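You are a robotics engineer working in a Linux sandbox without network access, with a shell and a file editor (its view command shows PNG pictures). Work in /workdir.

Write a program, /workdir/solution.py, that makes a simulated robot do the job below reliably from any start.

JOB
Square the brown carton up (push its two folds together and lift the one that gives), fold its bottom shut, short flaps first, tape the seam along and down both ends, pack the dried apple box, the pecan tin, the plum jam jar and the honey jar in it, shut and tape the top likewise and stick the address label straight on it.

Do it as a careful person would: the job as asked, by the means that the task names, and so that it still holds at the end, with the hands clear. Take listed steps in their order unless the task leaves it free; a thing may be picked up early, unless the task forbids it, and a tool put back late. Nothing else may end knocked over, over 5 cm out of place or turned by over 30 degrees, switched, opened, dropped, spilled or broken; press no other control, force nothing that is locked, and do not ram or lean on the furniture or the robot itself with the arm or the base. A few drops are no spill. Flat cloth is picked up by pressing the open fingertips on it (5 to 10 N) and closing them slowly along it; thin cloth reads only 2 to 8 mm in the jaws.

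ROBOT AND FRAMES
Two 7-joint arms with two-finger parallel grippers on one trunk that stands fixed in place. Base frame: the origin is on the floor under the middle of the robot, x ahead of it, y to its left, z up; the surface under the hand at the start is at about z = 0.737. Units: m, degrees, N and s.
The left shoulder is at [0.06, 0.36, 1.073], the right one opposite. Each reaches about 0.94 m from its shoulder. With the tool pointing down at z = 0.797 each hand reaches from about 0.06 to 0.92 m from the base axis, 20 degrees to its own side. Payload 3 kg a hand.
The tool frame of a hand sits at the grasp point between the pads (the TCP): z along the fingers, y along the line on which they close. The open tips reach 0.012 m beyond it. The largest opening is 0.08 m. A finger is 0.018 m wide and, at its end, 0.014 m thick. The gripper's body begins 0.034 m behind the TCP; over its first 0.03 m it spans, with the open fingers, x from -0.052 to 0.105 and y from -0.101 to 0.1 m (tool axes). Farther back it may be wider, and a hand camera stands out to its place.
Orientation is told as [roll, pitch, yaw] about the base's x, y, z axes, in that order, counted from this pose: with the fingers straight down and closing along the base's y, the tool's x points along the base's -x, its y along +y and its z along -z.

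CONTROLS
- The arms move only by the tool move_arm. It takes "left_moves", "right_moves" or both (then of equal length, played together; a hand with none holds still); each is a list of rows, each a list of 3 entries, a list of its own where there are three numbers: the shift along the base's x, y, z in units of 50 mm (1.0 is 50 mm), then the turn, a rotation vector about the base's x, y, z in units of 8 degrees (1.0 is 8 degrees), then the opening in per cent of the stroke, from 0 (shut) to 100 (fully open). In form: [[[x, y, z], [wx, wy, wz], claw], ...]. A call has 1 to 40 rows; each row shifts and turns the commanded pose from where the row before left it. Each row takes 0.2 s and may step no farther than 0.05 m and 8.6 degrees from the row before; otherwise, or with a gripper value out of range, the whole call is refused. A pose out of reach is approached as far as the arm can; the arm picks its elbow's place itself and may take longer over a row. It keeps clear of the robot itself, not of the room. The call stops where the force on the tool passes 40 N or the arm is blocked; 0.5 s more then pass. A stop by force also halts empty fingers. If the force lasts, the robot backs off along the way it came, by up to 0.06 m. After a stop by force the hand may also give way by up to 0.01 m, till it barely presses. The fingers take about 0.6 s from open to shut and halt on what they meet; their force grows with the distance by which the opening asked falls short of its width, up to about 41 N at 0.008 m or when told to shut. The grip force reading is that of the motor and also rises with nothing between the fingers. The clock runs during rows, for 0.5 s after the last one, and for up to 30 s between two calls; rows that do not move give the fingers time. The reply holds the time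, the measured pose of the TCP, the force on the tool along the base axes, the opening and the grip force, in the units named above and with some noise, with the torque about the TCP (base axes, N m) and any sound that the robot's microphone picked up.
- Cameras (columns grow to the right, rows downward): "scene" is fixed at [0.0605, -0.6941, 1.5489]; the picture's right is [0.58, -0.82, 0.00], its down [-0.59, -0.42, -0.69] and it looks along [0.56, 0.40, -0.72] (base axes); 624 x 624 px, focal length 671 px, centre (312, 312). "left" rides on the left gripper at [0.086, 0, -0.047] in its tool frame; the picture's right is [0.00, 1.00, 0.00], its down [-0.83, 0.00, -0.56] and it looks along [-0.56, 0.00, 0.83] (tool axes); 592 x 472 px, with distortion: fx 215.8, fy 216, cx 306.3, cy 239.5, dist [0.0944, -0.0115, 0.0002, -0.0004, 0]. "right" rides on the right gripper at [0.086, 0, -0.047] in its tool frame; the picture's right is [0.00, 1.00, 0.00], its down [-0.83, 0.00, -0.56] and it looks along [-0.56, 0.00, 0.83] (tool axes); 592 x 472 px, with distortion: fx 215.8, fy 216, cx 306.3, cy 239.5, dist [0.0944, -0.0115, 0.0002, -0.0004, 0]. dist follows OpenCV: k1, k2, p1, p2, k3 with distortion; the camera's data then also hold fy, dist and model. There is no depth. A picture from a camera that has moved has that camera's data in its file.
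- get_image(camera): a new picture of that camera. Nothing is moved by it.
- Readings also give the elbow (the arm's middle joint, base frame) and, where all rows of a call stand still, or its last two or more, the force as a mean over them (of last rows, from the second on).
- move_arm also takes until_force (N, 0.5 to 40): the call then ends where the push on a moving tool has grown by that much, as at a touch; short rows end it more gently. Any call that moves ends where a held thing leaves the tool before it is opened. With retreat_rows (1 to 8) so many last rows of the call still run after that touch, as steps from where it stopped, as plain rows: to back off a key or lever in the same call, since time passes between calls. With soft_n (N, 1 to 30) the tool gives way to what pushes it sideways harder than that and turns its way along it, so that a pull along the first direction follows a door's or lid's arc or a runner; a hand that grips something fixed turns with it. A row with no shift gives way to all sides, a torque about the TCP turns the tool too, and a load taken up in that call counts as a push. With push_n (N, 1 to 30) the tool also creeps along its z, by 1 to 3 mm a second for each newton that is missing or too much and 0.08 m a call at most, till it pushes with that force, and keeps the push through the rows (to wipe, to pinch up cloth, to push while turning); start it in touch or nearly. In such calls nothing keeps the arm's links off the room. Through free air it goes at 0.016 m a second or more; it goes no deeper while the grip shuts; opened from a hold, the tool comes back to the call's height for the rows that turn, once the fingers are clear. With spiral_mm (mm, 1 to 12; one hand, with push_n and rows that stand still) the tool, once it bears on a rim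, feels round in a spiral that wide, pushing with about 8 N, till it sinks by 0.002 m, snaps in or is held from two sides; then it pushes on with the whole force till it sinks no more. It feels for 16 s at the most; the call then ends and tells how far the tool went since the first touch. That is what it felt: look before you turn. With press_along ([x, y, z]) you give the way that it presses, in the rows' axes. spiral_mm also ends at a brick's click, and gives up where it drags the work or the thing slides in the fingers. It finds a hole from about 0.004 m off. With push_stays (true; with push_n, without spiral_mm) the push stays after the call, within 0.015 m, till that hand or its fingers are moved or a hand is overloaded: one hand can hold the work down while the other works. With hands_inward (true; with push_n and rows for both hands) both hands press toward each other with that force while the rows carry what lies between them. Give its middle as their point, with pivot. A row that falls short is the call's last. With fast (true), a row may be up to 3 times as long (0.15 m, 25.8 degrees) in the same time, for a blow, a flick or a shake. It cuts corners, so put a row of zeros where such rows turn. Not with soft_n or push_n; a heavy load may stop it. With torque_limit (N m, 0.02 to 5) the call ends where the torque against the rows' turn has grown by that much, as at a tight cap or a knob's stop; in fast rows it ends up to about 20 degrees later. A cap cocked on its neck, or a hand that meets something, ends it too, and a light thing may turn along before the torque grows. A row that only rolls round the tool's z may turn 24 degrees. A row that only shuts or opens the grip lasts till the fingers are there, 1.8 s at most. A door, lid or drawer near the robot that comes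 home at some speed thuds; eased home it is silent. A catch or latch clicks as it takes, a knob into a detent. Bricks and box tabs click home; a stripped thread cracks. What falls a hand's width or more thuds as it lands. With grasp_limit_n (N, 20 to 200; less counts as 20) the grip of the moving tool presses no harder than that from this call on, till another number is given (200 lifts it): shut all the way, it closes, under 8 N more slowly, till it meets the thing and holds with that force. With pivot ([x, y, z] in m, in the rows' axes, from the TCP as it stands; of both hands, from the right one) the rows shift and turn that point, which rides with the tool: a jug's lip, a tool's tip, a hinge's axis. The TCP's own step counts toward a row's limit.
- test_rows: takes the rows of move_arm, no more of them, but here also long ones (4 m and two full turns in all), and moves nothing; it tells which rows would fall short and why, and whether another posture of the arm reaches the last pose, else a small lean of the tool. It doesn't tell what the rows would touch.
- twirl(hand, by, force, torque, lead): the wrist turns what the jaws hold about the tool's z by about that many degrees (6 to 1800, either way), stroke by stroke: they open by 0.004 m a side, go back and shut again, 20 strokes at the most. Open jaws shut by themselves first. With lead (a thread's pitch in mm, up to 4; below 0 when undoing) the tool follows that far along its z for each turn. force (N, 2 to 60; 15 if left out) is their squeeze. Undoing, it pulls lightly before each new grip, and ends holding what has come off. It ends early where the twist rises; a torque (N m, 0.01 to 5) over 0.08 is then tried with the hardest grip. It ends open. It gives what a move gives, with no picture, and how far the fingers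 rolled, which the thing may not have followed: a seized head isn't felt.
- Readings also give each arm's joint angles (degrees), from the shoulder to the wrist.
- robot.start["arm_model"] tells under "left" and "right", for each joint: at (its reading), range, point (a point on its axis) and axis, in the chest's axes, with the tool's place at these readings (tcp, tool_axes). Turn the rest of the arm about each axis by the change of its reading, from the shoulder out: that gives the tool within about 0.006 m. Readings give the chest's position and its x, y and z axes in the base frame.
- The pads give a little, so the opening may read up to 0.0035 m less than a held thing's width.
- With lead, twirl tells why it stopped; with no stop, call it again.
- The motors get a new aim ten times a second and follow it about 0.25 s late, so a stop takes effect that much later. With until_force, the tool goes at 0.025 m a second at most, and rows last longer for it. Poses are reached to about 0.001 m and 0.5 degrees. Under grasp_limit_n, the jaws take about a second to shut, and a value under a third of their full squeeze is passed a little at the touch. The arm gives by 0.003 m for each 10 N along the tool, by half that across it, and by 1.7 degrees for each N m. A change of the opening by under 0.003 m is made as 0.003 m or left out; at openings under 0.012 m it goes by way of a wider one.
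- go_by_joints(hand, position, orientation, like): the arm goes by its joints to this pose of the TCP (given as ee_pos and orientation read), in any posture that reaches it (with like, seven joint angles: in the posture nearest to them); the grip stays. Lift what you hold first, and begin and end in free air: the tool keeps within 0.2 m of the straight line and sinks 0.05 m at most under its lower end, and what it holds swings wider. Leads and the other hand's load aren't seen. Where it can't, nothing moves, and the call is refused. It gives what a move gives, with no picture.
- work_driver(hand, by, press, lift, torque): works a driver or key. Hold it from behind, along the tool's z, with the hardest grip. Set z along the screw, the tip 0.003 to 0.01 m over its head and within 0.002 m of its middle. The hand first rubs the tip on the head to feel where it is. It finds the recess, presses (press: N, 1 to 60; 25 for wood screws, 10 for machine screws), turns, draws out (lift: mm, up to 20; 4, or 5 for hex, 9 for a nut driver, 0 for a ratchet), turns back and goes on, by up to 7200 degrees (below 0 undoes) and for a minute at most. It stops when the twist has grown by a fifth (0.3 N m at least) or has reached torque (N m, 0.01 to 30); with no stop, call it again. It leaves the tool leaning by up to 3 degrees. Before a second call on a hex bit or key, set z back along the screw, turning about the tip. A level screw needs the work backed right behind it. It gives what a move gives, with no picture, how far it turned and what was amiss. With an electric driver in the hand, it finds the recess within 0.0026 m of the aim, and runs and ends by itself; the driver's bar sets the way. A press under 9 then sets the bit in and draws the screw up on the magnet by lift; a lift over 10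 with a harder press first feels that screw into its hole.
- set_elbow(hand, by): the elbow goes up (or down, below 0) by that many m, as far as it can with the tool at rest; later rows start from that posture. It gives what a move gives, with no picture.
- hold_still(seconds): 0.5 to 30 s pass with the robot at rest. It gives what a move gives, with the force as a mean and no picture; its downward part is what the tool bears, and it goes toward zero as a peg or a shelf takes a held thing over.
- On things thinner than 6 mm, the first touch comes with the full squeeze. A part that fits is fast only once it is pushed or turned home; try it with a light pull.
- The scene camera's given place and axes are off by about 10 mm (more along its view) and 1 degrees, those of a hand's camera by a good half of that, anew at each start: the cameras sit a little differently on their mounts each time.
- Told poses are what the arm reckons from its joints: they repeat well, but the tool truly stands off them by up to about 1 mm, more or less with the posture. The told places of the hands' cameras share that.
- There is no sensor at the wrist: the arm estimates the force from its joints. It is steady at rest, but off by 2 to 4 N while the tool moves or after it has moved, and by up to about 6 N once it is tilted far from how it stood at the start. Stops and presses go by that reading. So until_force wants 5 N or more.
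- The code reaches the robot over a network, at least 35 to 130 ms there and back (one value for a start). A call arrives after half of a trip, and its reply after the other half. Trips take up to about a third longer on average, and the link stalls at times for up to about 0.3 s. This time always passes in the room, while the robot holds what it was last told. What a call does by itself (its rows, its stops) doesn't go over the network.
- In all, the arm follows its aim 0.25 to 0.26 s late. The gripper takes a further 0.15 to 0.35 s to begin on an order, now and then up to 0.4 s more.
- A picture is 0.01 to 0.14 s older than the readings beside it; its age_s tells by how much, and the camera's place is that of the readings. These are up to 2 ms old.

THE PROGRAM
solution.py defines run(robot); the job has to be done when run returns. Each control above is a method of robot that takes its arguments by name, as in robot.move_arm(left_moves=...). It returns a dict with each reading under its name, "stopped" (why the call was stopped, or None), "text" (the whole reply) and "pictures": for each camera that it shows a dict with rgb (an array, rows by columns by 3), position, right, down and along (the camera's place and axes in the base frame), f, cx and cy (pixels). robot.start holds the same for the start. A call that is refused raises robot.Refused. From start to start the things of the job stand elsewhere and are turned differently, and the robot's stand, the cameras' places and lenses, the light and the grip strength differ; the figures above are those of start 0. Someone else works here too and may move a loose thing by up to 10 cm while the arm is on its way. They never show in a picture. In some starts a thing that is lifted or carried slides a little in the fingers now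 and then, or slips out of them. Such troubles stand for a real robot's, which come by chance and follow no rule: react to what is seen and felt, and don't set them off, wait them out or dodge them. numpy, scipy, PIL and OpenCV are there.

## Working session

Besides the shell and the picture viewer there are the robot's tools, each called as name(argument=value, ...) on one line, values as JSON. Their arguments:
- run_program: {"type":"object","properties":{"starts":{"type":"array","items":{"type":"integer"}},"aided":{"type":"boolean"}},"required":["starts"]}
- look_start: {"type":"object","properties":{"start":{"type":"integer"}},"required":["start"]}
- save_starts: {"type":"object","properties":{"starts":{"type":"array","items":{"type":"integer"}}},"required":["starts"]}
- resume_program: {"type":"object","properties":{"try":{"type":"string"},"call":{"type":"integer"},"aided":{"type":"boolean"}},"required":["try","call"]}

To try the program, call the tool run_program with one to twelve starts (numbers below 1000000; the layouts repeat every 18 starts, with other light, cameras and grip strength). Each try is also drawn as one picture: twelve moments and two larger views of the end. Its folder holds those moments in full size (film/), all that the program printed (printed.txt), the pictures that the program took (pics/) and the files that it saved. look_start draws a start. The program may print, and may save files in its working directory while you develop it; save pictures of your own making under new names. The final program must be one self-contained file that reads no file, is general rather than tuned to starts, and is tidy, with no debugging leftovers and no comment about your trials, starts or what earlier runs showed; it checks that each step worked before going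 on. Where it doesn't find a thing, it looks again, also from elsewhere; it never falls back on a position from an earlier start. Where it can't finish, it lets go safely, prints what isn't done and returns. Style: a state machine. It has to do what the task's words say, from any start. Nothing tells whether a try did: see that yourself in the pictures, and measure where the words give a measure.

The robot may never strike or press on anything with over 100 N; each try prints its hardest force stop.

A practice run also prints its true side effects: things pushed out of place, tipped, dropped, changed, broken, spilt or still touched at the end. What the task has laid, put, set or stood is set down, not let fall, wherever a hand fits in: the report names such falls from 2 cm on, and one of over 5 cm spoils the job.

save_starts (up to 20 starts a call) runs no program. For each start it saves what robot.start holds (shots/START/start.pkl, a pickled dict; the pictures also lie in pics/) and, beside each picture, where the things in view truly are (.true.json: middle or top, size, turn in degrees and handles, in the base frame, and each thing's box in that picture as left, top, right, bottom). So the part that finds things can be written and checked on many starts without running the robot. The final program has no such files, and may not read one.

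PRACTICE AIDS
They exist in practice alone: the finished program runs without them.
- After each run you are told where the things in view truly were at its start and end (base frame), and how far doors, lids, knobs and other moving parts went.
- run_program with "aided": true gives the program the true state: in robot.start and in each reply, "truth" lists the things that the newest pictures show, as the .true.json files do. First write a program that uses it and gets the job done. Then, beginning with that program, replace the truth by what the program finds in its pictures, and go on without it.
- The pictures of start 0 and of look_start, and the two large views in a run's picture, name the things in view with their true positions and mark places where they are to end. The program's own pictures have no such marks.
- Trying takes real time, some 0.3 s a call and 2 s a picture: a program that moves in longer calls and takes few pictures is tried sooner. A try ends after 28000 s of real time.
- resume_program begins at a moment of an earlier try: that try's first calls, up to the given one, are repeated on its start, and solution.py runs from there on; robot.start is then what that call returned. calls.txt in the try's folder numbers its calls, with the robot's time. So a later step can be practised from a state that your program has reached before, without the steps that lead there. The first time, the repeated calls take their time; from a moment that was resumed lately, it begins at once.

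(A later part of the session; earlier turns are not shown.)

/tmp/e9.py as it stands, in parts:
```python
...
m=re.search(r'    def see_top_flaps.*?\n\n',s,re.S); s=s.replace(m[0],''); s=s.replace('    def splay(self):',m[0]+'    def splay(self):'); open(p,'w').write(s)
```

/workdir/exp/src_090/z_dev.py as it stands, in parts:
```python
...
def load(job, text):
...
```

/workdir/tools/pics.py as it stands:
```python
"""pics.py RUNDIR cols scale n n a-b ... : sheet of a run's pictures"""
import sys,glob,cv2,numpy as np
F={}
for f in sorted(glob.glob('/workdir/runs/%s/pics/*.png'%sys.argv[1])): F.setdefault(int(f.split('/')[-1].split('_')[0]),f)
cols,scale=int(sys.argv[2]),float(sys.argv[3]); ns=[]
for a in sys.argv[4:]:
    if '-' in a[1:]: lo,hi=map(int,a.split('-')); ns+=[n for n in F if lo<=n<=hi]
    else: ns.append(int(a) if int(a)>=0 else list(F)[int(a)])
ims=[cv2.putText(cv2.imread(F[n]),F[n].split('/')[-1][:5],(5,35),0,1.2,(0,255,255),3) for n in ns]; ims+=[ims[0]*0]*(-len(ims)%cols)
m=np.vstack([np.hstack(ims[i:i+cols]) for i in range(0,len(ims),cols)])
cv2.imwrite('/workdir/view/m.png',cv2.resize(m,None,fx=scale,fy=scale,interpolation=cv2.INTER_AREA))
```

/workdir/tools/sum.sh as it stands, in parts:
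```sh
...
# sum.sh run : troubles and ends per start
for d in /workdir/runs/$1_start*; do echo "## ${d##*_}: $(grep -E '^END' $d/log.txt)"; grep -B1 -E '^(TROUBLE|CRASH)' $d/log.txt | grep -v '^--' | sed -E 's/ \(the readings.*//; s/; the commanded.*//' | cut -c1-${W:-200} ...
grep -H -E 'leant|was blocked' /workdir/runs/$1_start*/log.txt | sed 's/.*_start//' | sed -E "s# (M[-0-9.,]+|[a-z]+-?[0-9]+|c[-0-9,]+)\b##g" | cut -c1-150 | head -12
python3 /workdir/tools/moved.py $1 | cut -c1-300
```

run_program(starts=[2024,2025,2026,2027,2028,2029,2030,2031,2032,2033,2034,2035])

```text
start 2024: the program ran to its end; ended at 1124 s after 571 calls; force stops 0; side effects: none; picture: runs/090_start2024/film.png
truly, at the start (base frame, m): brown carton middle [0.581, -0.105, 0.735], turned -85.0 degrees; dried apple box middle [0.516, 0.069, 0.75], turned -172.0 degrees; brown carton inside top [0.536, -0.11, 0.821], turned -85.0 degrees; pecan tin middle [0.562, 0.171, 0.748], turned -90.0 degrees; plum jam jar middle [0.567, 0.27, 0.761], turned -176.0 degrees; honey jar middle [0.41, 0.239, 0.761], turned 2.0 degrees; address label middle [0.645, 0.167, 0.808], turned -85.0 degrees; brown carton back bottom flap middle [0.504, -0.283, 0.745], turned to 0.0 degrees (shut 90.0, open 0.0); brown carton back wall middle [0.597, -0.275, 0.745], turned to 178.0 degrees (shut 90.0, open 0.0); brown carton front bottom flap middle [0.487, -0.114, 0.735], turned to 0.0 degrees (shut 90.0, open 0.0); brown carton left bottom flap middle [0.488, -0.079, 0.742], turned to 0.0 degrees (shut 90.0, open 0.0); label feeder middle [0.671, 0.169, 0.77], turned -85.0 degrees; brown carton left wall middle [0.578, -0.07, 0.742], turned to 2.0 degrees (shut 90.0, open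 0.0); brown carton back top flap middle [0.69, -0.266, 0.745], turned to 0.0 degrees (shut 90.0, open 0.0); brown carton front top flap middle [0.674, -0.097, 0.735], turned to 0.0 degrees (shut 90.0, open 0.0); brown carton left top flap middle [0.667, -0.062, 0.742], turned to 0.0 degrees (shut 90.0, open 0.0)
truly, at the end (base frame, m): brown carton middle [0.552, -0.185, 0.785], turned -165.0 degrees; address label middle [0.518, -0.06, 0.838], turned -75.0 degrees; red tape gun middle [0.63, -0.519, 0.762], turned 16.0 degrees
truly, parts that move: brown carton back bottom flap turns from 90 (shut) to 0 (open) degrees: 0 at the start, 0 to 90.3 on the way, 90 at the end; brown carton back wall turns from 90 (shut) to 0 (open) degrees: 178 at the start, 45 to 178 on the way, 92.3 at the end; brown carton front bottom flap turns from 90 (shut) to 0 (open) degrees: 0 at the start, 0 to 90.3 on the way, 90 at the end; brown carton left bottom flap turns from 90 (shut) to 0 (open) degrees: 0 at the start, 0 to 147.3 on the way, 89.7 at the end; brown carton left wall turns from 90 (shut) to 0 (open) degrees: 2 at the start, 2 to 135 on the way, 87.7 at the end; brown carton back top flap turns from 90 (shut) to 0 (open) degrees: 0 at the start, -5.5 to 90.3 on the way, 90.2 at the end; brown carton front top flap turns from 90 (shut) to 0 (open) degrees: 0 at the start, -86 to 90.3 on the way, 90.2 at the end; brown carton left top flap turns from 90 (shut) to 0 (open) degrees: 0 at the start, -0.3 to 132.9 on the way, 90 at the end
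The carton is packed, taped and labelled.

start 2025: the program ran to its end; ended at 1208 s after 587 calls; force stops 1, the hardest at 40 N; side effects: none; picture: runs/090_start2025/film.png
truly, at the start (base frame, m): brown carton middle [0.593, -0.285, 0.735], turned -94.0 degrees; dried apple box middle [0.54, 0.137, 0.75], turned -176.0 degrees; brown carton inside top [0.548, -0.282, 0.822], turned -94.0 degrees; pecan tin middle [0.601, 0.01, 0.748], turned 22.0 degrees; plum jam jar middle [0.474, -0.06, 0.762], turned -155.0 degrees; honey jar middle [0.611, -0.112, 0.762], turned -3.0 degrees; address label middle [0.721, 0.023, 0.808], turned -77.0 degrees; brown carton back bottom flap middle [0.487, -0.448, 0.745], turned to 0.0 degrees (shut 90.0, open 0.0); brown carton front bottom flap middle [0.499, -0.279, 0.735], turned to 0.0 degrees (shut 90.0, open 0.0); brown carton left bottom flap middle [0.505, -0.244, 0.742], turned to 0.0 degrees (shut 90.0, open 0.0); brown carton right bottom flap middle [0.488, -0.484, 0.738], turned to -0.0 degrees (shut 90.0, open 0.0); brown carton back wall middle [0.581, -0.455, 0.745], turned to 178.0 degrees (shut 90.0, open 0.0); brown carton left wall middle [0.595, -0.25, 0.742], turned to 2.0 degrees (shut 90.0, open 0.0); brown carton right wall middle [0.578, -0.49, 0.738], turned to 2.0 degrees (shut 90.0, open 0.0); label feeder middle [0.746, 0.028, 0.771], turned -77.0 degrees; brown carton back top flap middle [0.674, -0.461, 0.745], turned to 0.0 degrees (shut 90.0, open 0.0)
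truly, at the end (base frame, m): brown carton middle [0.546, -0.297, 0.785], turned -172.0 degrees; address label middle [0.527, -0.168, 0.838], turned -82.0 degrees; red tape gun middle [0.528, -0.686, 0.762], turned 8.0 degrees
truly, parts that move: brown carton back bottom flap turns from 90 (shut) to 0 (open) degrees: 0 at the start, 0 to 90.3 on the way, 90 at the end; brown carton front bottom flap turns from 90 (shut) to 0 (open) degrees: 0 at the start, 0 to 90.3 on the way, 90 at the end; brown carton left bottom flap turns from 90 (shut) to 0 (open) degrees: 0 at the start, 0 to 146.7 on the way, 89.7 at the end; brown carton right bottom flap turns from 90 (shut) to 0 (open) degrees: -0 at the start, -0 to 145.5 on the way, 89.7 at the end; brown carton back wall turns from 90 (shut) to 0 (open) degrees: 178 at the start, 45 to 178 on the way, 92.2 at the end; brown carton left wall turns from 90 (shut) to 0 (open) degrees: 2 at the start, 2 to 135 on the way, 87.8 at the end; brown carton right wall turns from 90 (shut) to 0 (open) degrees: 2 at the start, 2 to 135 on the way, 87.8 at the end; brown carton back top flap turns from 90 (shut) to 0 (open) degrees: 0 at the start, -5.6 to 90.3 on the way, 90.2 at the end
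The carton is packed, taped and labelled.

start 2026: the program ran to its end; ended at 1155 s after 565 calls; force stops 0; side effects: none; picture: runs/090_start2026/film.png
truly, at the start (base frame, m): brown carton middle [0.584, -0.123, 0.742], turned -82.0 degrees; dried apple box middle [0.407, 0.28, 0.757], turned 69.0 degrees; brown carton inside top [0.54, -0.13, 0.829], turned -82.0 degrees; pecan tin middle [0.498, 0.174, 0.755], turned 19.0 degrees; plum jam jar middle [0.558, 0.079, 0.769], turned -99.0 degrees; honey jar middle [0.379, 0.094, 0.769], turned -7.0 degrees; address label middle [0.611, 0.208, 0.815], turned -98.0 degrees; label feeder middle [0.637, 0.205, 0.778], turned -98.0 degrees; brown carton back wall middle [0.609, -0.291, 0.752], turned to 178.0 degrees (shut 90.0, open 0.0); brown carton back bottom flap middle [0.516, -0.305, 0.752], turned to 0.0 degrees (shut 90.0, open 0.0); brown carton right wall middle [0.614, -0.326, 0.745], turned to 2.0 degrees (shut 90.0, open 0.0); brown carton right bottom flap middle [0.525, -0.339, 0.745], turned to -0.0 degrees (shut 90.0, open 0.0); brown carton back top flap middle [0.702, -0.278, 0.752], turned to 0.0 degrees (shut 90.0, open 0.0); brown carton right top flap middle [0.703, -0.313, 0.745], turned to -0.0 degrees (shut 90.0, open 0.0); brown carton front bottom flap middle [0.491, -0.137, 0.742], turned to 0.0 degrees (shut 90.0, open 0.0); brown carton left wall middle [0.579, -0.088, 0.749], turned to 2.0 degrees (shut 90.0, open 0.0)
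truly, at the end (base frame, m): brown carton middle [0.554, -0.283, 0.793], turned -171.0 degrees; address label middle [0.534, -0.154, 0.845], turned -81.0 degrees; strainer hopper middle [0.572, 0.61, 0.776], turned -85.0 degrees
truly, parts that move: brown carton back wall turns from 90 (shut) to 0 (open) degrees: 178 at the start, 45 to 178 on the way, 92.2 at the end; brown carton back bottom flap turns from 90 (shut) to 0 (open) degrees: 0 at the start, 0 to 90.3 on the way, 90 at the end; brown carton right wall turns from 90 (shut) to 0 (open) degrees: 2 at the start, 2 to 135 on the way, 87.8 at the end; brown carton right bottom flap turns from 90 (shut) to 0 (open) degrees: -0 at the start, -0 to 146 on the way, 89.7 at the end; brown carton back top flap turns from 90 (shut) to 0 (open) degrees: 0 at the start, -6 to 90.3 on the way, 90.2 at the end; brown carton right top flap turns from 90 (shut) to 0 (open) degrees: -0 at the start, -0.1 to 132.5 on the way, 90 at the end; brown carton front bottom flap turns from 90 (shut) to 0 (open) degrees: 0 at the start, 0 to 90.3 on the way, 90 at the end; brown carton left wall turns from 90 (shut) to 0 (open) degrees: 2 at the start, 2 to 135 on the way, 87.8 at the end
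The carton is packed, taped and labelled.

start 2027: the program ran to its end; ended at 1217 s after 601 calls; force stops 0; side effects: none; picture: runs/090_start2027/film.png
truly, at the start (base frame, m): brown carton middle [0.65, -0.242, 0.738], turned -114.0 degrees; dried apple box middle [0.519, 0.06, 0.753], turned -152.0 degrees; brown carton inside top [0.61, -0.223, 0.825], turned -114.0 degrees; pecan tin middle [0.591, 0.177, 0.751], turned 160.0 degrees; plum jam jar middle [0.589, -0.051, 0.765], turned 137.0 degrees; honey jar middle [0.479, 0.164, 0.765], turned 37.0 degrees; address label middle [0.762, -0.024, 0.811], turned -83.0 degrees; brown carton back bottom flap middle [0.495, -0.358, 0.748], turned to 0.0 degrees (shut 90.0, open 0.0); brown carton right bottom flap middle [0.484, -0.391, 0.741], turned to -0.0 degrees (shut 90.0, open 0.0); brown carton back wall middle [0.58, -0.396, 0.748], turned to 178.0 degrees (shut 90.0, open 0.0); brown carton right wall middle [0.565, -0.429, 0.741], turned to 2.0 degrees (shut 90.0, open 0.0); brown carton front bottom flap middle [0.565, -0.203, 0.738], turned to 0.0 degrees (shut 90.0, open 0.0); brown carton back top flap middle [0.665, -0.435, 0.748], turned to 0.0 degrees (shut 90.0, open 0.0); brown carton left bottom flap middle [0.583, -0.173, 0.745], turned to 0.0 degrees (shut 90.0, open 0.0); brown carton right top flap middle [0.647, -0.466, 0.741], turned to -0.0 degrees (shut 90.0, open 0.0); label feeder middle [0.788, -0.021, 0.774], turned -83.0 degrees
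truly, at the end (base frame, m): brown carton middle [0.57, -0.364, 0.789], turned -179.0 degrees; address label middle [0.568, -0.235, 0.841], turned -89.0 degrees; brown carton front top flap middle [0.57, -0.321, 0.839], turned to 90.2 degrees (shut 90.0, open 0.0)
truly, parts that move: brown carton back bottom flap turns from 90 (shut) to 0 (open) degrees: 0 at the start, 0 to 90.3 on the way, 90 at the end; brown carton right bottom flap turns from 90 (shut) to 0 (open) degrees: -0 at the start, -0 to 144.6 on the way, 89.7 at the end; brown carton back wall turns from 90 (shut) to 0 (open) degrees: 178 at the start, 45 to 178 on the way, 91.8 at the end; brown carton right wall turns from 90 (shut) to 0 (open) degrees: 2 at the start, 2 to 135 on the way, 88.2 at the end; brown carton front bottom flap turns from 90 (shut) to 0 (open) degrees: 0 at the start, -0.1 to 90.3 on the way, 90 at the end; brown carton back top flap turns from 90 (shut) to 0 (open) degrees: 0 at the start, -5.5 to 90.3 on the way, 90.2 at the end; brown carton left bottom flap turns from 90 (shut) to 0 (open) degrees: 0 at the start, 0 to 145.9 on the way, 89.7 at the end; brown carton right top flap turns from 90 (shut) to 0 (open) degrees: -0 at the start, -0.1 to 134 on the way, 90 at the end
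Trying to tape the top: stopped in row 5 (right hand): the held thing left the tool; the commanded pose is now the measured one
Trying to tape the top: stopped in row 6 (right hand): the held thing left the tool; the commanded pose is now the measured one
The carton is packed, taped and labelled.

start 2028: the program ran to its end; ended at 1099 s after 558 calls; force stops 0; side effects: none; picture: runs/090_start2028/film.png
truly, at the start (base frame, m): brown carton middle [0.66, -0.108, 0.739], turned -106.0 degrees; dried apple box middle [0.57, 0.244, 0.754], turned -69.0 degrees; brown carton inside top [0.617, -0.095, 0.826], turned -106.0 degrees; pecan tin middle [0.696, 0.29, 0.752], turned 52.0 degrees; plum jam jar middle [0.684, 0.108, 0.766], turned -157.0 degrees; honey jar middle [0.526, 0.099, 0.766], turned -76.0 degrees; address label middle [0.852, 0.122, 0.812], turned -62.0 degrees; brown carton back wall middle [0.613, -0.271, 0.749], turned to 178.0 degrees (shut 90.0, open 0.0); brown carton back bottom flap middle [0.523, -0.245, 0.749], turned to 0.0 degrees (shut 90.0, open 0.0); brown carton right wall middle [0.603, -0.305, 0.742], turned to 2.0 degrees (shut 90.0, open 0.0); brown carton right bottom flap middle [0.517, -0.28, 0.742], turned to -0.0 degrees (shut 90.0, open 0.0); brown carton back top flap middle [0.703, -0.297, 0.749], turned to 0.0 degrees (shut 90.0, open 0.0); brown carton right top flap middle [0.69, -0.329, 0.742], turned to -0.0 degrees (shut 90.0, open 0.0); brown carton front bottom flap middle [0.569, -0.082, 0.739], turned to 0.0 degrees (shut 90.0, open 0.0); brown carton left wall middle [0.669, -0.074, 0.746], turned to 2.0 degrees (shut 90.0, open 0.0); brown carton front top flap middle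 [0.75, -0.133, 0.739], turned to 0.0 degrees (shut 90.0, open 0.0)
truly, at the end (base frame, m): brown carton middle [0.594, -0.296, 0.789], turned 176.0 degrees; address label middle [0.602, -0.167, 0.842], turned -93.0 degrees
truly, parts that move: brown carton back wall turns from 90 (shut) to 0 (open) degrees: 178 at the start, 45 to 178 on the way, 92.2 at the end; brown carton back bottom flap turns from 90 (shut) to 0 (open) degrees: 0 at the start, 0 to 90.3 on the way, 90 at the end; brown carton right wall turns from 90 (shut) to 0 (open) degrees: 2 at the start, 2 to 135 on the way, 87.8 at the end; brown carton right bottom flap turns from 90 (shut) to 0 (open) degrees: -0 at the start, -0 to 145.6 on the way, 89.7 at the end; brown carton back top flap turns from 90 (shut) to 0 (open) degrees: 0 at the start, -5.5 to 90.3 on the way, 90.2 at the end; brown carton right top flap turns from 90 (shut) to 0 (open) degrees: -0 at the start, -0.1 to 131.5 on the way, 90 at the end; brown carton front bottom flap turns from 90 (shut) to 0 (open) degrees: 0 at the start, -0.2 to 90.3 on the way, 90 at the end; brown carton left wall turns from 90 (shut) to 0 (open) degrees: 2 at the start, 2 to 135 on the way, 87.8 at the end
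The carton is packed, taped and labelled.

start 2029: the program ran to its end; ended at 1180 s after 600 calls; force stops 1, the hardest at 40 N; side effects: none; picture: runs/090_start2029/film.png
truly, at the start (base frame, m): brown carton middle [0.572, -0.183, 0.742], turned -86.0 degrees; dried apple box middle [0.519, 0.202, 0.757], turned 134.0 degrees; brown carton inside top [0.528, -0.186, 0.829], turned -86.0 degrees; pecan tin middle [0.635, 0.152, 0.755], turned 81.0 degrees; plum jam jar middle [0.611, 0.031, 0.769], turned 94.0 degrees; honey jar middle [0.524, 0.056, 0.769], turned -103.0 degrees; address label middle [0.77, 0.13, 0.815], turned -104.0 degrees; brown carton front bottom flap middle [0.479, -0.189, 0.742], turned to 0.0 degrees (shut 90.0, open 0.0); brown carton left bottom flap middle [0.48, -0.154, 0.749], turned to 0.0 degrees (shut 90.0, open 0.0); brown carton back bottom flap middle [0.491, -0.359, 0.752], turned to 0.0 degrees (shut 90.0, open 0.0); brown carton left wall middle [0.57, -0.148, 0.749], turned to 2.0 degrees (shut 90.0, open 0.0); brown carton back wall middle [0.584, -0.352, 0.752], turned to 178.0 degrees (shut 90.0, open 0.0); brown carton left top flap middle [0.66, -0.141, 0.749], turned to 0.0 degrees (shut 90.0, open 0.0); brown carton front top flap middle [0.666, -0.176, 0.742], turned to 0.0 degrees (shut 90.0, open 0.0); brown carton back top flap middle [0.678, -0.345, 0.752], turned to 0.0 degrees (shut 90.0, open 0.0); label feeder middle [0.795, 0.123, 0.778], turned -104.0 degrees
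truly, at the end (base frame, m): brown carton middle [0.57, -0.385, 0.793], turned -180.0 degrees; address label middle [0.571, -0.257, 0.845], turned -90.0 degrees; brown carton front top flap middle [0.569, -0.342, 0.843], turned to 90.2 degrees (shut 90.0, open 0.0); brown carton right top flap middle [0.487, -0.297, 0.839], turned to 90.0 degrees (shut 90.0, open 0.0); red tape gun middle [0.663, -0.61, 0.769], turned -3.0 degrees
truly, parts that move: brown carton front bottom flap turns from 90 (shut) to 0 (open) degrees: 0 at the start, -0.1 to 90.3 on the way, 90 at the end; brown carton left bottom flap turns from 90 (shut) to 0 (open) degrees: 0 at the start, 0 to 146.3 on the way, 89.7 at the end; brown carton back bottom flap turns from 90 (shut) to 0 (open) degrees: 0 at the start, 0 to 90.3 on the way, 90 at the end; brown carton left wall turns from 90 (shut) to 0 (open) degrees: 2 at the start, 2 to 135 on the way, 87.8 at the end; brown carton back wall turns from 90 (shut) to 0 (open) degrees: 178 at the start, 45 to 178 on the way, 92.2 at the end; brown carton left top flap turns from 90 (shut) to 0 (open) degrees: 0 at the start, -0.6 to 136.1 on the way, 90 at the end; brown carton front top flap turns from 90 (shut) to 0 (open) degrees: 0 at the start, -85.7 to 90.3 on the way, 90.2 at the end; brown carton back top flap turns from 90 (shut) to 0 (open) degrees: 0 at the start, -5.5 to 90.3 on the way, 90.2 at the end
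Trying to square the carton up: stopped in row 4 (right hand): the force on the tool passed its limit at 40 N (the readings are from after the stop); the commanded pose is now the measured one
The carton is packed, taped and labelled.

start 2030: the program ran to its end; ended at 1444 s after 680 calls; force stops 1, the hardest at 40 N; side effects: none; picture: runs/090_start2030/film.png
truly, at the start (base frame, m): brown carton middle [0.48, -0.347, 0.751], turned -83.0 degrees; dried apple box middle [0.462, 0.089, 0.766], turned -113.0 degrees; brown carton inside top [0.436, -0.353, 0.838], turned -83.0 degrees; pecan tin middle [0.577, -0.002, 0.764], turned 118.0 degrees; plum jam jar middle [0.489, -0.14, 0.778], turned -73.0 degrees; honey jar middle [0.435, -0.057, 0.778], turned -179.0 degrees; address label middle [0.701, -0.041, 0.824], turned -99.0 degrees; label feeder middle [0.727, -0.045, 0.787], turned -99.0 degrees; brown carton front bottom flap middle [0.387, -0.358, 0.751], turned to 0.0 degrees (shut 90.0, open 0.0); brown carton left bottom flap middle [0.386, -0.323, 0.758], turned to 0.0 degrees (shut 90.0, open 0.0); brown carton back bottom flap middle [0.407, -0.527, 0.761], turned to 0.0 degrees (shut 90.0, open 0.0); brown carton left wall middle [0.476, -0.312, 0.758], turned to 2.0 degrees (shut 90.0, open 0.0); brown carton back wall middle [0.5, -0.516, 0.761], turned to 178.0 degrees (shut 90.0, open 0.0); brown carton left top flap middle [0.565, -0.301, 0.758], turned to 0.0 degrees (shut 90.0, open 0.0); brown carton front top flap middle [0.573, -0.336, 0.751], turned to 0.0 degrees (shut 90.0, open 0.0); brown carton back top flap middle [0.594, -0.504, 0.761], turned to 0.0 degrees (shut 90.0, open 0.0)
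truly, at the end (base frame, m): brown carton middle [0.49, -0.471, 0.801], turned -178.0 degrees; address label middle [0.488, -0.342, 0.854], turned -88.0 degrees; brown carton front top flap middle [0.488, -0.428, 0.852], turned to 90.2 degrees (shut 90.0, open 0.0); brown carton right top flap middle [0.405, -0.386, 0.848], turned to 90.0 degrees (shut 90.0, open 0.0); brown carton right wall middle [0.362, -0.388, 0.801], turned to 87.9 degrees (shut 90.0, open 0.0); red tape gun middle [0.587, -0.707, 0.778], turned -1.0 degrees; brown carton back top flap middle [0.479, -0.341, 0.852], turned to 90.2 degrees (shut 90.0, open 0.0); brown carton left top flap middle [0.563, -0.383, 0.848], turned to 90.0 degrees (shut 90.0, open 0.0)
truly, parts that move: brown carton front bottom flap turns from 90 (shut) to 0 (open) degrees: 0 at the start, -0.3 to 90.3 on the way, 90 at the end; brown carton left bottom flap turns from 90 (shut) to 0 (open) degrees: 0 at the start, 0 to 147.1 on the way, 89.7 at the end; brown carton back bottom flap turns from 90 (shut) to 0 (open) degrees: 0 at the start, 0 to 90.3 on the way, 90 at the end; brown carton left wall turns from 90 (shut) to 0 (open) degrees: 2 at the start, 2 to 135 on the way, 87.9 at the end; brown carton back wall turns from 90 (shut) to 0 (open) degrees: 178 at the start, 45 to 178 on the way, 92.1 at the end; brown carton left top flap turns from 90 (shut) to 0 (open) degrees: 0 at the start, -0.5 to 134.7 on the way, 90 at the end; brown carton front top flap turns from 90 (shut) to 0 (open) degrees: 0 at the start, -85.5 to 90.3 on the way, 90.2 at the end; brown carton back top flap turns from 90 (shut) to 0 (open) degrees: 0 at the start, -5.5 to 90.3 on the way, 90.2 at the end
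Trying to square the carton up: stopped in row 4 (right hand): the force on the tool passed its limit at 40 N (the readings are from after the stop); the commanded pose is now the measured one
Trying to tape the bottom: stopped in row 8 (right hand): the held thing left the tool; the commanded pose is now the measured one
Trying to pack the goods: stopped in row 9 (right hand): the held thing left the tool; the commanded pose is now the measured one
The carton is packed, taped and labelled.

start 2031: the program ran to its end; ended at 1243 s after 625 calls; force stops 0; side effects: none; picture: runs/090_start2031/film.png
truly, at the start (base frame, m): brown carton middle [0.733, -0.28, 0.748], turned -114.0 degrees; dried apple box middle [0.571, 0.111, 0.763], turned -20.0 degrees; brown carton inside top [0.692, -0.261, 0.834], turned -114.0 degrees; pecan tin middle [0.714, 0.053, 0.761], turned -134.0 degrees; plum jam jar middle [0.881, -0.159, 0.774], turned -37.0 degrees; honey jar middle [0.576, -0.004, 0.774], turned -103.0 degrees; address label middle [0.837, 0.005, 0.821], turned -79.0 degrees; brown carton back bottom flap middle [0.577, -0.396, 0.757], turned to 0.0 degrees (shut 90.0, open 0.0); brown carton right bottom flap middle [0.566, -0.429, 0.751], turned to -0.0 degrees (shut 90.0, open 0.0); brown carton front bottom flap middle [0.647, -0.241, 0.748], turned to 0.0 degrees (shut 90.0, open 0.0); brown carton back wall middle [0.662, -0.434, 0.757], turned to 178.0 degrees (shut 90.0, open 0.0); brown carton left bottom flap middle [0.665, -0.21, 0.754], turned to 0.0 degrees (shut 90.0, open 0.0); brown carton right wall middle [0.648, -0.467, 0.751], turned to 2.0 degrees (shut 90.0, open 0.0); brown carton left wall middle [0.747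, -0.248, 0.754], turned to 2.0 degrees (shut 90.0, open 0.0); brown carton back top flap middle [0.748, -0.473, 0.757], turned to 0.0 degrees (shut 90.0, open 0.0); brown carton right top flap middle [0.73, -0.503, 0.751], turned to -0.0 degrees (shut 90.0, open 0.0)
truly, at the end (base frame, m): brown carton middle [0.601, -0.306, 0.798], turned 170.0 degrees; address label middle [0.624, -0.177, 0.851], turned -100.0 degrees
truly, parts that move: brown carton back bottom flap turns from 90 (shut) to 0 (open) degrees: 0 at the start, 0 to 90.3 on the way, 90 at the end; brown carton right bottom flap turns from 90 (shut) to 0 (open) degrees: -0 at the start, -0 to 144.8 on the way, 89.7 at the end; brown carton front bottom flap turns from 90 (shut) to 0 (open) degrees: 0 at the start, 0 to 90.3 on the way, 90 at the end; brown carton back wall turns from 90 (shut) to 0 (open) degrees: 178 at the start, 45 to 178 on the way, 92.2 at the end; brown carton left bottom flap turns from 90 (shut) to 0 (open) degrees: 0 at the start, 0 to 146.7 on the way, 89.7 at the end; brown carton right wall turns from 90 (shut) to 0 (open) degrees: 2 at the start, 2 to 135 on the way, 87.8 at the end; brown carton left wall turns from 90 (shut) to 0 (open) degrees: 2 at the start, 2 to 135 on the way, 87.8 at the end; brown carton back top flap turns from 90 (shut) to 0 (open) degrees: 0 at the start, -5.6 to 90.3 on the way, 90.2 at the end
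The carton is packed, taped and labelled.

start 2032: the program ran to its end; ended at 1229 s after 605 calls; force stops 0; side effects: none; picture: runs/090_start2032/film.png
truly, at the start (base frame, m): brown carton middle [0.607, -0.217, 0.744], turned -70.0 degrees; dried apple box middle [0.575, 0.148, 0.76], turned 30.0 degrees; brown carton inside top [0.565, -0.233, 0.831], turned -70.0 degrees; pecan tin middle [0.703, 0.102, 0.758], turned 88.0 degrees; plum jam jar middle [0.614, 0.01, 0.771], turned -107.0 degrees; honey jar middle [0.524, 0.019, 0.771], turned 70.0 degrees; address label middle [0.843, 0.006, 0.818], turned -93.0 degrees; brown carton left bottom flap middle [0.51, -0.215, 0.751], turned to 0.0 degrees (shut 90.0, open 0.0); brown carton front bottom flap middle [0.518, -0.25, 0.744], turned to 0.0 degrees (shut 90.0, open 0.0); brown carton left wall middle [0.594, -0.184, 0.751], turned to 2.0 degrees (shut 90.0, open 0.0); brown carton back bottom flap middle [0.577, -0.409, 0.754], turned to 0.0 degrees (shut 90.0, open 0.0); brown carton right bottom flap middle [0.593, -0.441, 0.747], turned to -0.0 degrees (shut 90.0, open 0.0); brown carton back wall middle [0.665, -0.377, 0.754], turned to 178.0 degrees (shut 90.0, open 0.0); brown carton left top flap middle [0.679, -0.153, 0.751], turned to 0.0 degrees (shut 90.0, open 0.0); label feeder middle [0.869, 0.005, 0.78], turned -93.0 degrees; brown carton front top flap middle [0.695, -0.185, 0.744], turned to 0.0 degrees (shut 90.0, open 0.0)
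truly, at the end (base frame, m): brown carton middle [0.602, -0.262, 0.795], turned 177.0 degrees; address label middle [0.611, -0.132, 0.847], turned -93.0 degrees; red tape gun middle [0.614, -0.615, 0.772], turned 17.0 degrees
truly, parts that move: brown carton left bottom flap turns from 90 (shut) to 0 (open) degrees: 0 at the start, 0 to 148.5 on the way, 89.7 at the end; brown carton front bottom flap turns from 90 (shut) to 0 (open) degrees: 0 at the start, 0 to 90.3 on the way, 90 at the end; brown carton left wall turns from 90 (shut) to 0 (open) degrees: 2 at the start, 2 to 135 on the way, 88.4 at the end; brown carton back bottom flap turns from 90 (shut) to 0 (open) degrees: 0 at the start, 0 to 90.3 on the way, 90 at the end; brown carton right bottom flap turns from 90 (shut) to 0 (open) degrees: -0 at the start, -0 to 143.3 on the way, 89.7 at the end; brown carton back wall turns from 90 (shut) to 0 (open) degrees: 178 at the start, 45 to 178 on the way, 91.6 at the end; brown carton left top flap turns from 90 (shut) to 0 (open) degrees: 0 at the start, -1.4 to 132 on the way, 90 at the end; brown carton front top flap turns from 90 (shut) to 0 (open) degrees: 0 at the start, -85.1 to 90.3 on the way, 90.2 at the end
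The carton is packed, taped and labelled.

start 2033: the program ran to its end; ended at 1110 s after 562 calls; force stops 0; side effects: none; picture: runs/090_start2033/film.png
truly, at the start (base frame, m): brown carton middle [0.495, -0.173, 0.734], turned -94.0 degrees; dried apple box middle [0.4, 0.125, 0.749], turned -91.0 degrees; brown carton inside top [0.451, -0.17, 0.821], turned -94.0 degrees; pecan tin middle [0.503, 0.151, 0.747], turned -2.0 degrees; plum jam jar middle [0.503, 0.234, 0.761], turned -37.0 degrees; honey jar middle [0.397, 0.006, 0.761], turned 71.0 degrees; address label middle [0.616, 0.051, 0.807], turned -90.0 degrees; label feeder middle [0.642, 0.05, 0.77], turned -90.0 degrees; brown carton back wall middle [0.484, -0.342, 0.744], turned to 178.0 degrees (shut 90.0, open 0.0); brown carton back top flap middle [0.578, -0.349, 0.744], turned to 0.0 degrees (shut 90.0, open 0.0); brown carton right wall middle [0.482, -0.378, 0.737], turned to 2.0 degrees (shut 90.0, open 0.0); brown carton back bottom flap middle [0.39, -0.336, 0.744], turned to 0.0 degrees (shut 90.0, open 0.0); brown carton right top flap middle [0.571, -0.383, 0.737], turned to -0.0 degrees (shut 90.0, open 0.0); brown carton right bottom flap middle [0.392, -0.372, 0.737], turned to -0.0 degrees (shut 90.0, open 0.0); brown carton left wall middle [0.497, -0.138, 0.741], turned to 2.0 degrees (shut 90.0, open 0.0); brown carton front top flap middle [0.589, -0.179, 0.734], turned to 0.0 degrees (shut 90.0, open 0.0)
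truly, at the end (base frame, m): brown carton middle [0.538, -0.338, 0.784], turned -171.0 degrees; address label middle [0.516, -0.209, 0.837], turned -81.0 degrees; red tape gun middle [0.549, -0.616, 0.761], turned 22.0 degrees; strainer hopper middle [0.613, 0.565, 0.768], turned -91.0 degrees
truly, parts that move: brown carton back wall turns from 90 (shut) to 0 (open) degrees: 178 at the start, 45 to 178 on the way, 92.3 at the end; brown carton back top flap turns from 90 (shut) to 0 (open) degrees: 0 at the start, -5.9 to 90.3 on the way, 90.2 at the end; brown carton right wall turns from 90 (shut) to 0 (open) degrees: 2 at the start, 2 to 135 on the way, 87.7 at the end; brown carton back bottom flap turns from 90 (shut) to 0 (open) degrees: 0 at the start, 0 to 90.3 on the way, 90 at the end; brown carton right top flap turns from 90 (shut) to 0 (open) degrees: -0 at the start, -0.1 to 132.9 on the way, 90 at the end; brown carton right bottom flap turns from 90 (shut) to 0 (open) degrees: -0 at the start, -0 to 145.9 on the way, 89.7 at the end; brown carton left wall turns from 90 (shut) to 0 (open) degrees: 2 at the start, 2 to 135 on the way, 87.7 at the end; brown carton front top flap turns from 90 (shut) to 0 (open) degrees: 0 at the start, -85.9 to 90.3 on the way, 90.2 at the end
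The carton is packed, taped and labelled.

start 2034: the program ran to its end; ended at 1159 s after 599 calls; force stops 0; side effects: none; picture: runs/090_start2034/film.png
truly, at the start (base frame, m): brown carton middle [0.626, -0.223, 0.734], turned -100.0 degrees; dried apple box middle [0.572, 0.027, 0.749], turned -103.0 degrees; brown carton inside top [0.582, -0.215, 0.821], turned -100.0 degrees; pecan tin middle [0.679, 0.162, 0.747], turned -87.0 degrees; plum jam jar middle [0.661, 0.063, 0.761], turned 106.0 degrees; honey jar middle [0.492, 0.071, 0.761], turned 81.0 degrees; address label middle [0.788, 0.063, 0.808], turned -72.0 degrees; brown carton front bottom flap middle [0.533, -0.207, 0.734], turned to 0.0 degrees (shut 90.0, open 0.0); brown carton left wall middle [0.632, -0.189, 0.741], turned to 2.0 degrees (shut 90.0, open 0.0); brown carton left bottom flap middle [0.543, -0.173, 0.741], turned to 0.0 degrees (shut 90.0, open 0.0); brown carton back wall middle [0.596, -0.39, 0.744], turned to 178.0 degrees (shut 90.0, open 0.0); brown carton back bottom flap middle [0.503, -0.374, 0.744], turned to 0.0 degrees (shut 90.0, open 0.0); brown carton front top flap middle [0.718, -0.24, 0.734], turned to 0.0 degrees (shut 90.0, open 0.0); brown carton left top flap middle [0.72, -0.205, 0.741], turned to 0.0 degrees (shut 90.0, open 0.0); brown carton right wall middle [0.59, -0.425, 0.737], turned to 2.0 degrees (shut 90.0, open 0.0); brown carton right bottom flap middle [0.501, -0.409, 0.737], turned to -0.0 degrees (shut 90.0, open 0.0)
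truly, at the end (base frame, m): brown carton middle [0.584, -0.279, 0.785], turned -178.0 degrees; address label middle [0.589, -0.148, 0.837], turned -88.0 degrees; red tape gun middle [0.583, -0.609, 0.761], turned -16.0 degrees
truly, parts that move: brown carton front bottom flap turns from 90 (shut) to 0 (open) degrees: 0 at the start, 0 to 90.3 on the way, 90 at the end; brown carton left wall turns from 90 (shut) to 0 (open) degrees: 2 at the start, 2 to 135 on the way, 87.9 at the end; brown carton left bottom flap turns from 90 (shut) to 0 (open) degrees: 0 at the start, 0 to 145.9 on the way, 89.7 at the end; brown carton back wall turns from 90 (shut) to 0 (open) degrees: 178 at the start, 45 to 178 on the way, 92.1 at the end; brown carton back bottom flap turns from 90 (shut) to 0 (open) degrees: 0 at the start, 0 to 90.3 on the way, 90 at the end; brown carton front top flap turns from 90 (shut) to 0 (open) degrees: 0 at the start, -86.2 to 90.3 on the way, 90.2 at the end; brown carton left top flap turns from 90 (shut) to 0 (open) degrees: 0 at the start, -0.9 to 132.2 on the way, 90 at the end; brown carton right wall turns from 90 (shut) to 0 (open) degrees: 2 at the start, 2 to 135 on the way, 87.9 at the end
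The carton is packed, taped and labelled.

start 2035: the program ran to its end; ended at 1155 s after 581 calls; force stops 0; side effects: none; picture: runs/090_start2035/film.png
truly, at the start (base frame, m): brown carton middle [0.588, -0.268, 0.747], turned -81.0 degrees; dried apple box middle [0.553, 0.027, 0.762], turned -87.0 degrees; brown carton inside top [0.544, -0.275, 0.834], turned -81.0 degrees; pecan tin middle [0.668, 0.029, 0.76], turned -162.0 degrees; plum jam jar middle [0.579, -0.08, 0.774], turned 87.0 degrees; honey jar middle [0.465, -0.135, 0.774], turned -51.0 degrees; address label middle [0.849, -0.068, 0.821], turned -77.0 degrees; brown carton front bottom flap middle [0.495, -0.282, 0.747], turned to 0.0 degrees (shut 90.0, open 0.0); brown carton left bottom flap middle [0.493, -0.247, 0.754], turned to 0.0 degrees (shut 90.0, open 0.0); brown carton back bottom flap middle [0.521, -0.45, 0.757], turned to 0.0 degrees (shut 90.0, open 0.0); brown carton right bottom flap middle [0.53, -0.484, 0.75], turned to -0.0 degrees (shut 90.0, open 0.0); brown carton left wall middle [0.582, -0.233, 0.754], turned to 2.0 degrees (shut 90.0, open 0.0); brown carton back wall middle [0.614, -0.436, 0.757], turned to 178.0 degrees (shut 90.0, open 0.0); brown carton right wall middle [0.619, -0.471, 0.75], turned to 2.0 degrees (shut 90.0, open 0.0); brown carton left top flap middle [0.671, -0.22, 0.754], turned to 0.0 degrees (shut 90.0, open 0.0); brown carton front top flap middle [0.68, -0.254, 0.747], turned to 0.0 degrees (shut 90.0, open 0.0)
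truly, at the end (base frame, m): brown carton middle [0.581, -0.366, 0.798], turned 177.0 degrees; address label middle [0.59, -0.237, 0.85], turned -93.0 degrees; brown carton front top flap middle [0.584, -0.323, 0.848], turned to 90.2 degrees (shut 90.0, open 0.0)
truly, parts that move: brown carton front bottom flap turns from 90 (shut) to 0 (open) degrees: 0 at the start, -0.2 to 90.3 on the way, 90 at the end; brown carton left bottom flap turns from 90 (shut) to 0 (open) degrees: 0 at the start, 0 to 148 on the way, 89.7 at the end; brown carton back bottom flap turns from 90 (shut) to 0 (open) degrees: 0 at the start, 0 to 90.3 on the way, 90 at the end; brown carton right bottom flap turns from 90 (shut) to 0 (open) degrees: -0 at the start, -0 to 145.5 on the way, 89.7 at the end; brown carton left wall turns from 90 (shut) to 0 (open) degrees: 2 at the start, 2 to 135 on the way, 87.8 at the end; brown carton back wall turns from 90 (shut) to 0 (open) degrees: 178 at the start, 45 to 178 on the way, 92.2 at the end; brown carton right wall turns from 90 (shut) to 0 (open) degrees: 2 at the start, 2 to 135 on the way, 87.8 at the end; brown carton left top flap turns from 90 (shut) to 0 (open) degrees: 0 at the start, -1.3 to 132.4 on the way, 90 at the end
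The carton is packed, taped and labelled.
```

```bash
cd /workdir; cat > tools/verify.py <<'EOF'
"""sheet for a final-build run: last look into the carton, both ends after the top's taping, last look at the label"""
import sys,glob,json,cv2,numpy as np
rows=[]
for d in sorted(glob.glob('/workdir/runs/%s_start*'%sys.argv[1])):
    P=[]
    for f in glob.glob(d+'/pics/*_right.json'):
        p=json.load(open(f)); p['f_']=f[:-5]+'.png'; p['n']=int(f.split('/')[-1].split('_')[0]); P.append(p)
    P.sort(key=lambda p:p['n'])
    tilt=lambda p:np.degrees(np.arccos(-p['along'][2]))
    inside=[p for p in P if tilt(p)<7.5 and 1.0<p['position'][2]<1.12][-1]
    ends=[p for p in P if p['n']>inside['n'] and 32<tilt(p)<50 and 0.95<p['position'][2]<1.035]
    k=[i for i in range(1,len(ends)) if np.dot(ends[i]['along'][:2],ends[i-1]['along'][:2])<0][-1]
    def crop(p,w,h,dy=0):
        im=cv2.imread(p['f_']); return cv2.resize(im[239-h+dy:239+h+dy,306-w:306+w],(int(150*w/h),150),interpolation=cv2.INTER_AREA)
    a=crop(inside,130,90); a=np.clip(a*1.6,0,255).astype(np.uint8)
    r=np.hstack([a,crop(ends[k-1],70,80,10),crop(ends[k],70,80,10),crop(P[-1],130,130,0)])
    cv2.putText(r,d[-4:],(3,14),0,.5,(0,255,255)); rows.append(r)
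rows+=[rows[0]*0]*(len(rows)%2)
cv2.imwrite('/workdir/view/m.png',np.vstack([np.hstack(rows[i:i+2]) for i in range(0,len(rows),2)]))
EOF
python3 tools/verify.py 090
```

```text
Traceback (most recent call last):
  File "/workdir/tools/verify.py", line 12, in <module>
    k=[i for i in range(1,len(ends)) if np.dot(ends[i]['along'][:2],ends[i-1]['along'][:2])<0][-1]
      ~~~~~~~~~~~~~~~~~~~~~~~~~~~~~~~~~~~~~~~~~~~~~~~~~~~~~~~~~~~~~~~~~~~~~~~~~~~~~~~~~~~~~~~~^^^^
IndexError: list index out of range
```

```bash
cd /workdir; cmp solution.py exp/final_090.py && echo "solution = final_090"; python3 - <<'EOF'
import glob,json,numpy as np
for d in sorted(glob.glob('/workdir/runs/090_start*'))[:12:3]:
    P=[]
    for f in glob.glob(d+'/pics/*_right.json'):
        p=json.load(open(f)); p['n']=int(f.split('/')[-1].split('_')[0]); P.append(p)
    P.sort(key=lambda p:p['n'])
    print(d[-4:],[(p['n'],int(np.degrees(np.arccos(-p['along'][2]))),int(np.degrees(np.arctan2(p['along'][1],p['along'][0]))),round(p['position'][2],2)) for p in P[-7:]])
EOF
```

```text
solution = final_090
2024 [(557, 33, 54, 1.16), (561, 34, 14, 1.02), (563, 35, -174, 1.02), (565, 10, -13, 1.11), (590, 14, 15, 1.07), (592, 15, 14, 1.07), (624, 15, 14, 1.07)]
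2027 [(590, 33, 54, 1.17), (593, 35, 0, 1.02), (595, 35, 171, 1.02), (597, 14, -22, 1.1), (622, 14, 0, 1.07), (624, 14, 0, 1.07), (656, 15, 1, 1.07)]
2030 [(675, 33, 54, 1.18), (678, 35, 1, 1.03), (680, 35, 172, 1.04), (682, 10, -31, 1.12), (707, 15, 1, 1.09), (709, 14, 2, 1.09), (738, 15, 2, 1.09)]
2033 [(549, 33, 55, 1.16), (552, 35, 9, 1.02), (554, 35, 178, 1.02), (556, 9, -25, 1.11), (583, 15, 9, 1.07), (585, 14, 7, 1.07), (616, 15, 7, 1.07)]
```

```bash
cd /workdir; sed -i "s/0.95<p\['position'\]\[2\]<1.035/0.95<p['position'][2]<1.05/" tools/verify.py; python3 tools/verify.py 090 && echo drawn
```

```text
drawn
```

View /workdir/view/m.png

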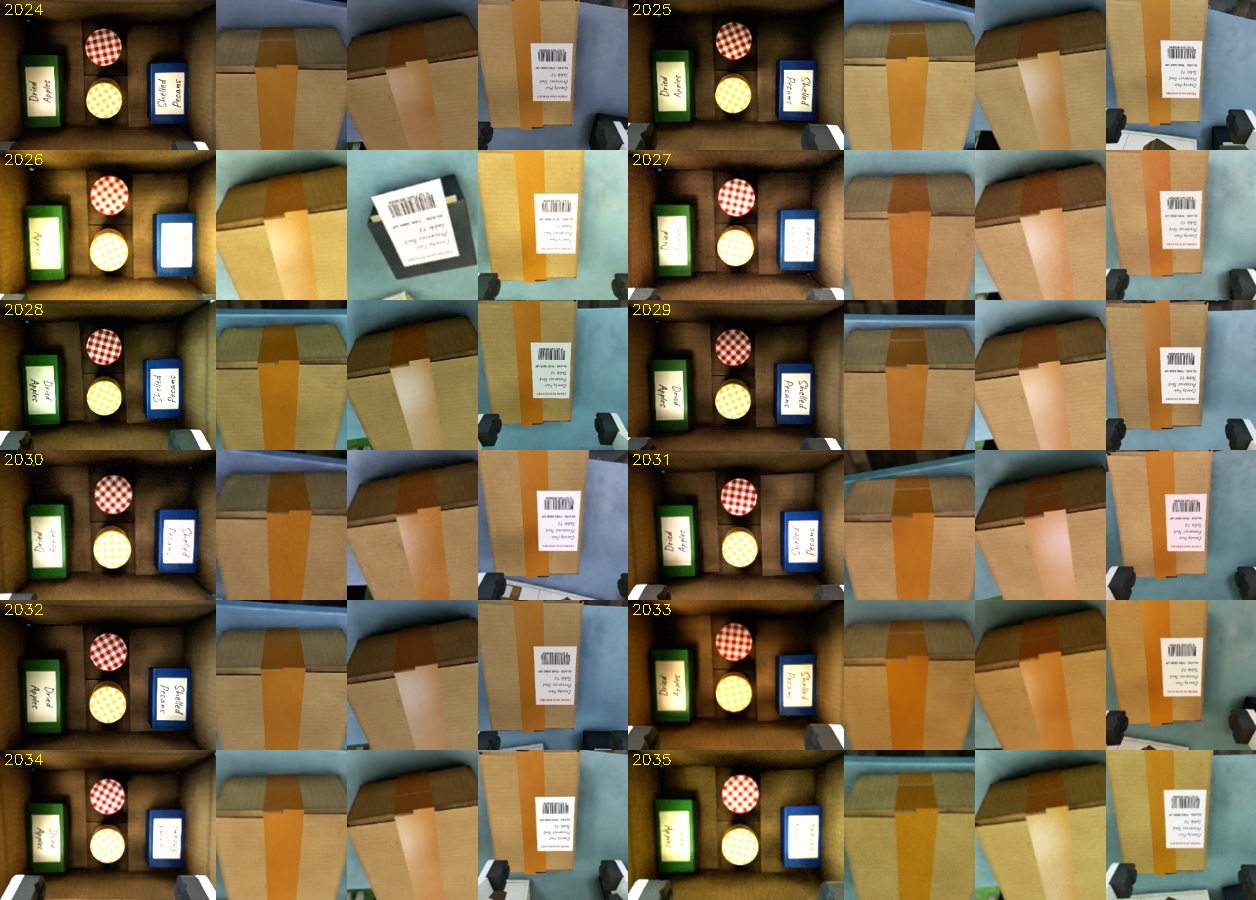

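```bash
cd /workdir; for s in 2025 2029 2030; do echo $s; grep -v -E '^[0-9]+ [0-9.]+ s (move_arm|get_image|hold_still|go_by_joints|set_elbow)$' runs/090_start$s/calls.txt | cut -c1-160 | head -8; done; for s in 2018 2021; do echo $s;  grep -v -E '^[0-9]+ [0-9.]+ s (move_arm|get_image|hold_still|go_by_joints|set_elbow)$' runs/086_start$s/calls.txt | cut -c1-160 | head -4; head -2 runs/086_start$s/printed.txt | cut -c1-90; done; ls runs/090_start2026/pics/*right.png | sort -t/ -k4 -n | tail -8 | xargs -n1 basename | paste -s; grep -l "TROUBLE square" runs/0[678]*/log.txt
```

```text
2025
2029
2030
2018
Trying to square the carton up: stopped in row 6 (left hand): the force on the tool passed
The carton is packed, taped and labelled.
2021
Trying to square the carton up: stopped in row 3 (right hand): the force on the tool passe
The carton is packed, taped and labelled.
563_right.png	565_right.png	567_right.png	569_right.png	571_right.png	588_right.png	590_right.png	619_right.png
runs/060_start1/log.txt
runs/060_start14/log.txt
runs/060_start17/log.txt
runs/060_start6/log.txt
runs/062_start6/log.txt
runs/063_start20/log.txt
runs/063_start24/log.txt
runs/063_start32/log.txt
runs/063_start35/log.txt
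runs/068_start1040/log.txt
runs/068_start1070/log.txt
runs/070_start1017/log.txt
runs/071_start1014/log.txt
runs/072_start1011/log.txt
runs/072_start1032/log.txt
runs/073_start1022/log.txt
runs/073_start1031/log.txt
runs/073_start1036/log.txt
runs/073_start1042/log.txt
runs/078_start1093/log.txt
runs/078_start1095/log.txt
runs/084_start1110/log.txt
```

```bash
cd /workdir; python3 tools/pics.py 090_start2026 2 0.6 563 565 2>&1 | tail -1; for r in 078_start1093 078_start1095 084_start1110; do echo $r; grep -B9 "TROUBLE square" runs/$r/log.txt | sed -E 's/ w[0-9]+//g; s/ \(the readings.*//; s/the force on the tool passed its limit//; s/ M[-0-9.,]+//g; s/ c[-0-9,]+ y-?[0-9]+//' | cut -c1-150 | head -9; done
```

```text
078_start1093
#65 open_tube L 569,-123,754 F0,16,-1 | R 592,-465,896 F-1,-12,16 lw62   
#66 open_tube L 568,-124,754 F-1,15,-0 | R 591,-441,908 F-3,-12,19 lw72   
#67 open_tube L 569,-122,755 F1,11,-1 | R 589,-421,914 F-2,-13,18 lw79   
#68 bend_tube R 589,-421,914 F-2,-13,20 lw79   
#69 bend_tube L 566,-124,802 F3,-1,1 e6 lw78   
    joints -9,67,50,107,-33,3,-44
#70 bend_tube L 567,-122,802 F1,4,1 e3 | R 588,-395,918 F-3,-7,21 lw85   
    joints -9,67,50,107,-33,3,-44 17,13,-13,129,-45,49,-56
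#71 bend_tube L 566,-116,802 F2,0,0 e7 | R 587,-377,917 F-2,-2,0 e9 lw92  !! stopped in row 3 (right hand):  at 40 N
078_start1095
#109 pic left
#110 pic right
   see carton 0.614,-0.287,-96.268 [2.] trust 0.63 err 1,1 | lw2
#111 >open_tube L 638,-65,824 F1,2,1 | R 590,-507,826 F0,2,-0 lw2   
#112 open_tube L 638,-67,765 F3,2,0 | R 590,-508,765 F-0,1,0 lw2   
#113 fold R 592,-486,765 F-2,-12,3 e5 lw2   
#114 fold R 592,-480,785 F-3,-20,-1 e5 lw2   
#115 fold R 593,-476,815 F-1,-18,1 lw2   
#116 open_tube L 640,-60,764 F1,4,2 e7 | R 595,-474,829 F0,-2,0 e17 lw18  !! stopped in row 4 (right hand):  at 40 N
084_start1110
#93 fold R 551,-405,803 F-2,-11,2 e3 lw19   
#94 open_tube L 663,-10,754 F3,10,-3 | R 552,-399,832 F-4,-10,4 lw30   
#95 open_tube L 656,-39,753 F3,10,-2 | R 549,-411,858 F-4,-11,5 lw40   
#96 open_tube L 648,-67,754 F3,12,-1 | R 547,-418,880 F-4,-10,7 lw52   
#97 open_tube L 643,-85,754 F2,11,-2 | R 548,-415,897 F-4,-9,11 lw61   
#98 open_tube L 642,-86,755 F2,10,-3 | R 554,-392,908 F-2,-6,14 lw71   
#99 open_tube L 643,-85,756 F2,9,-3 | R 560,-373,915 F-3,-10,16 lw79   
#100 bend_tube R 560,-373,915 F-4,-11,20 e3 lw79   
#101 bend_tube L 642,-79,757 F-2,0,0 e45 lw75  !! stopped in row 4 (right hand):  at 40 N
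```

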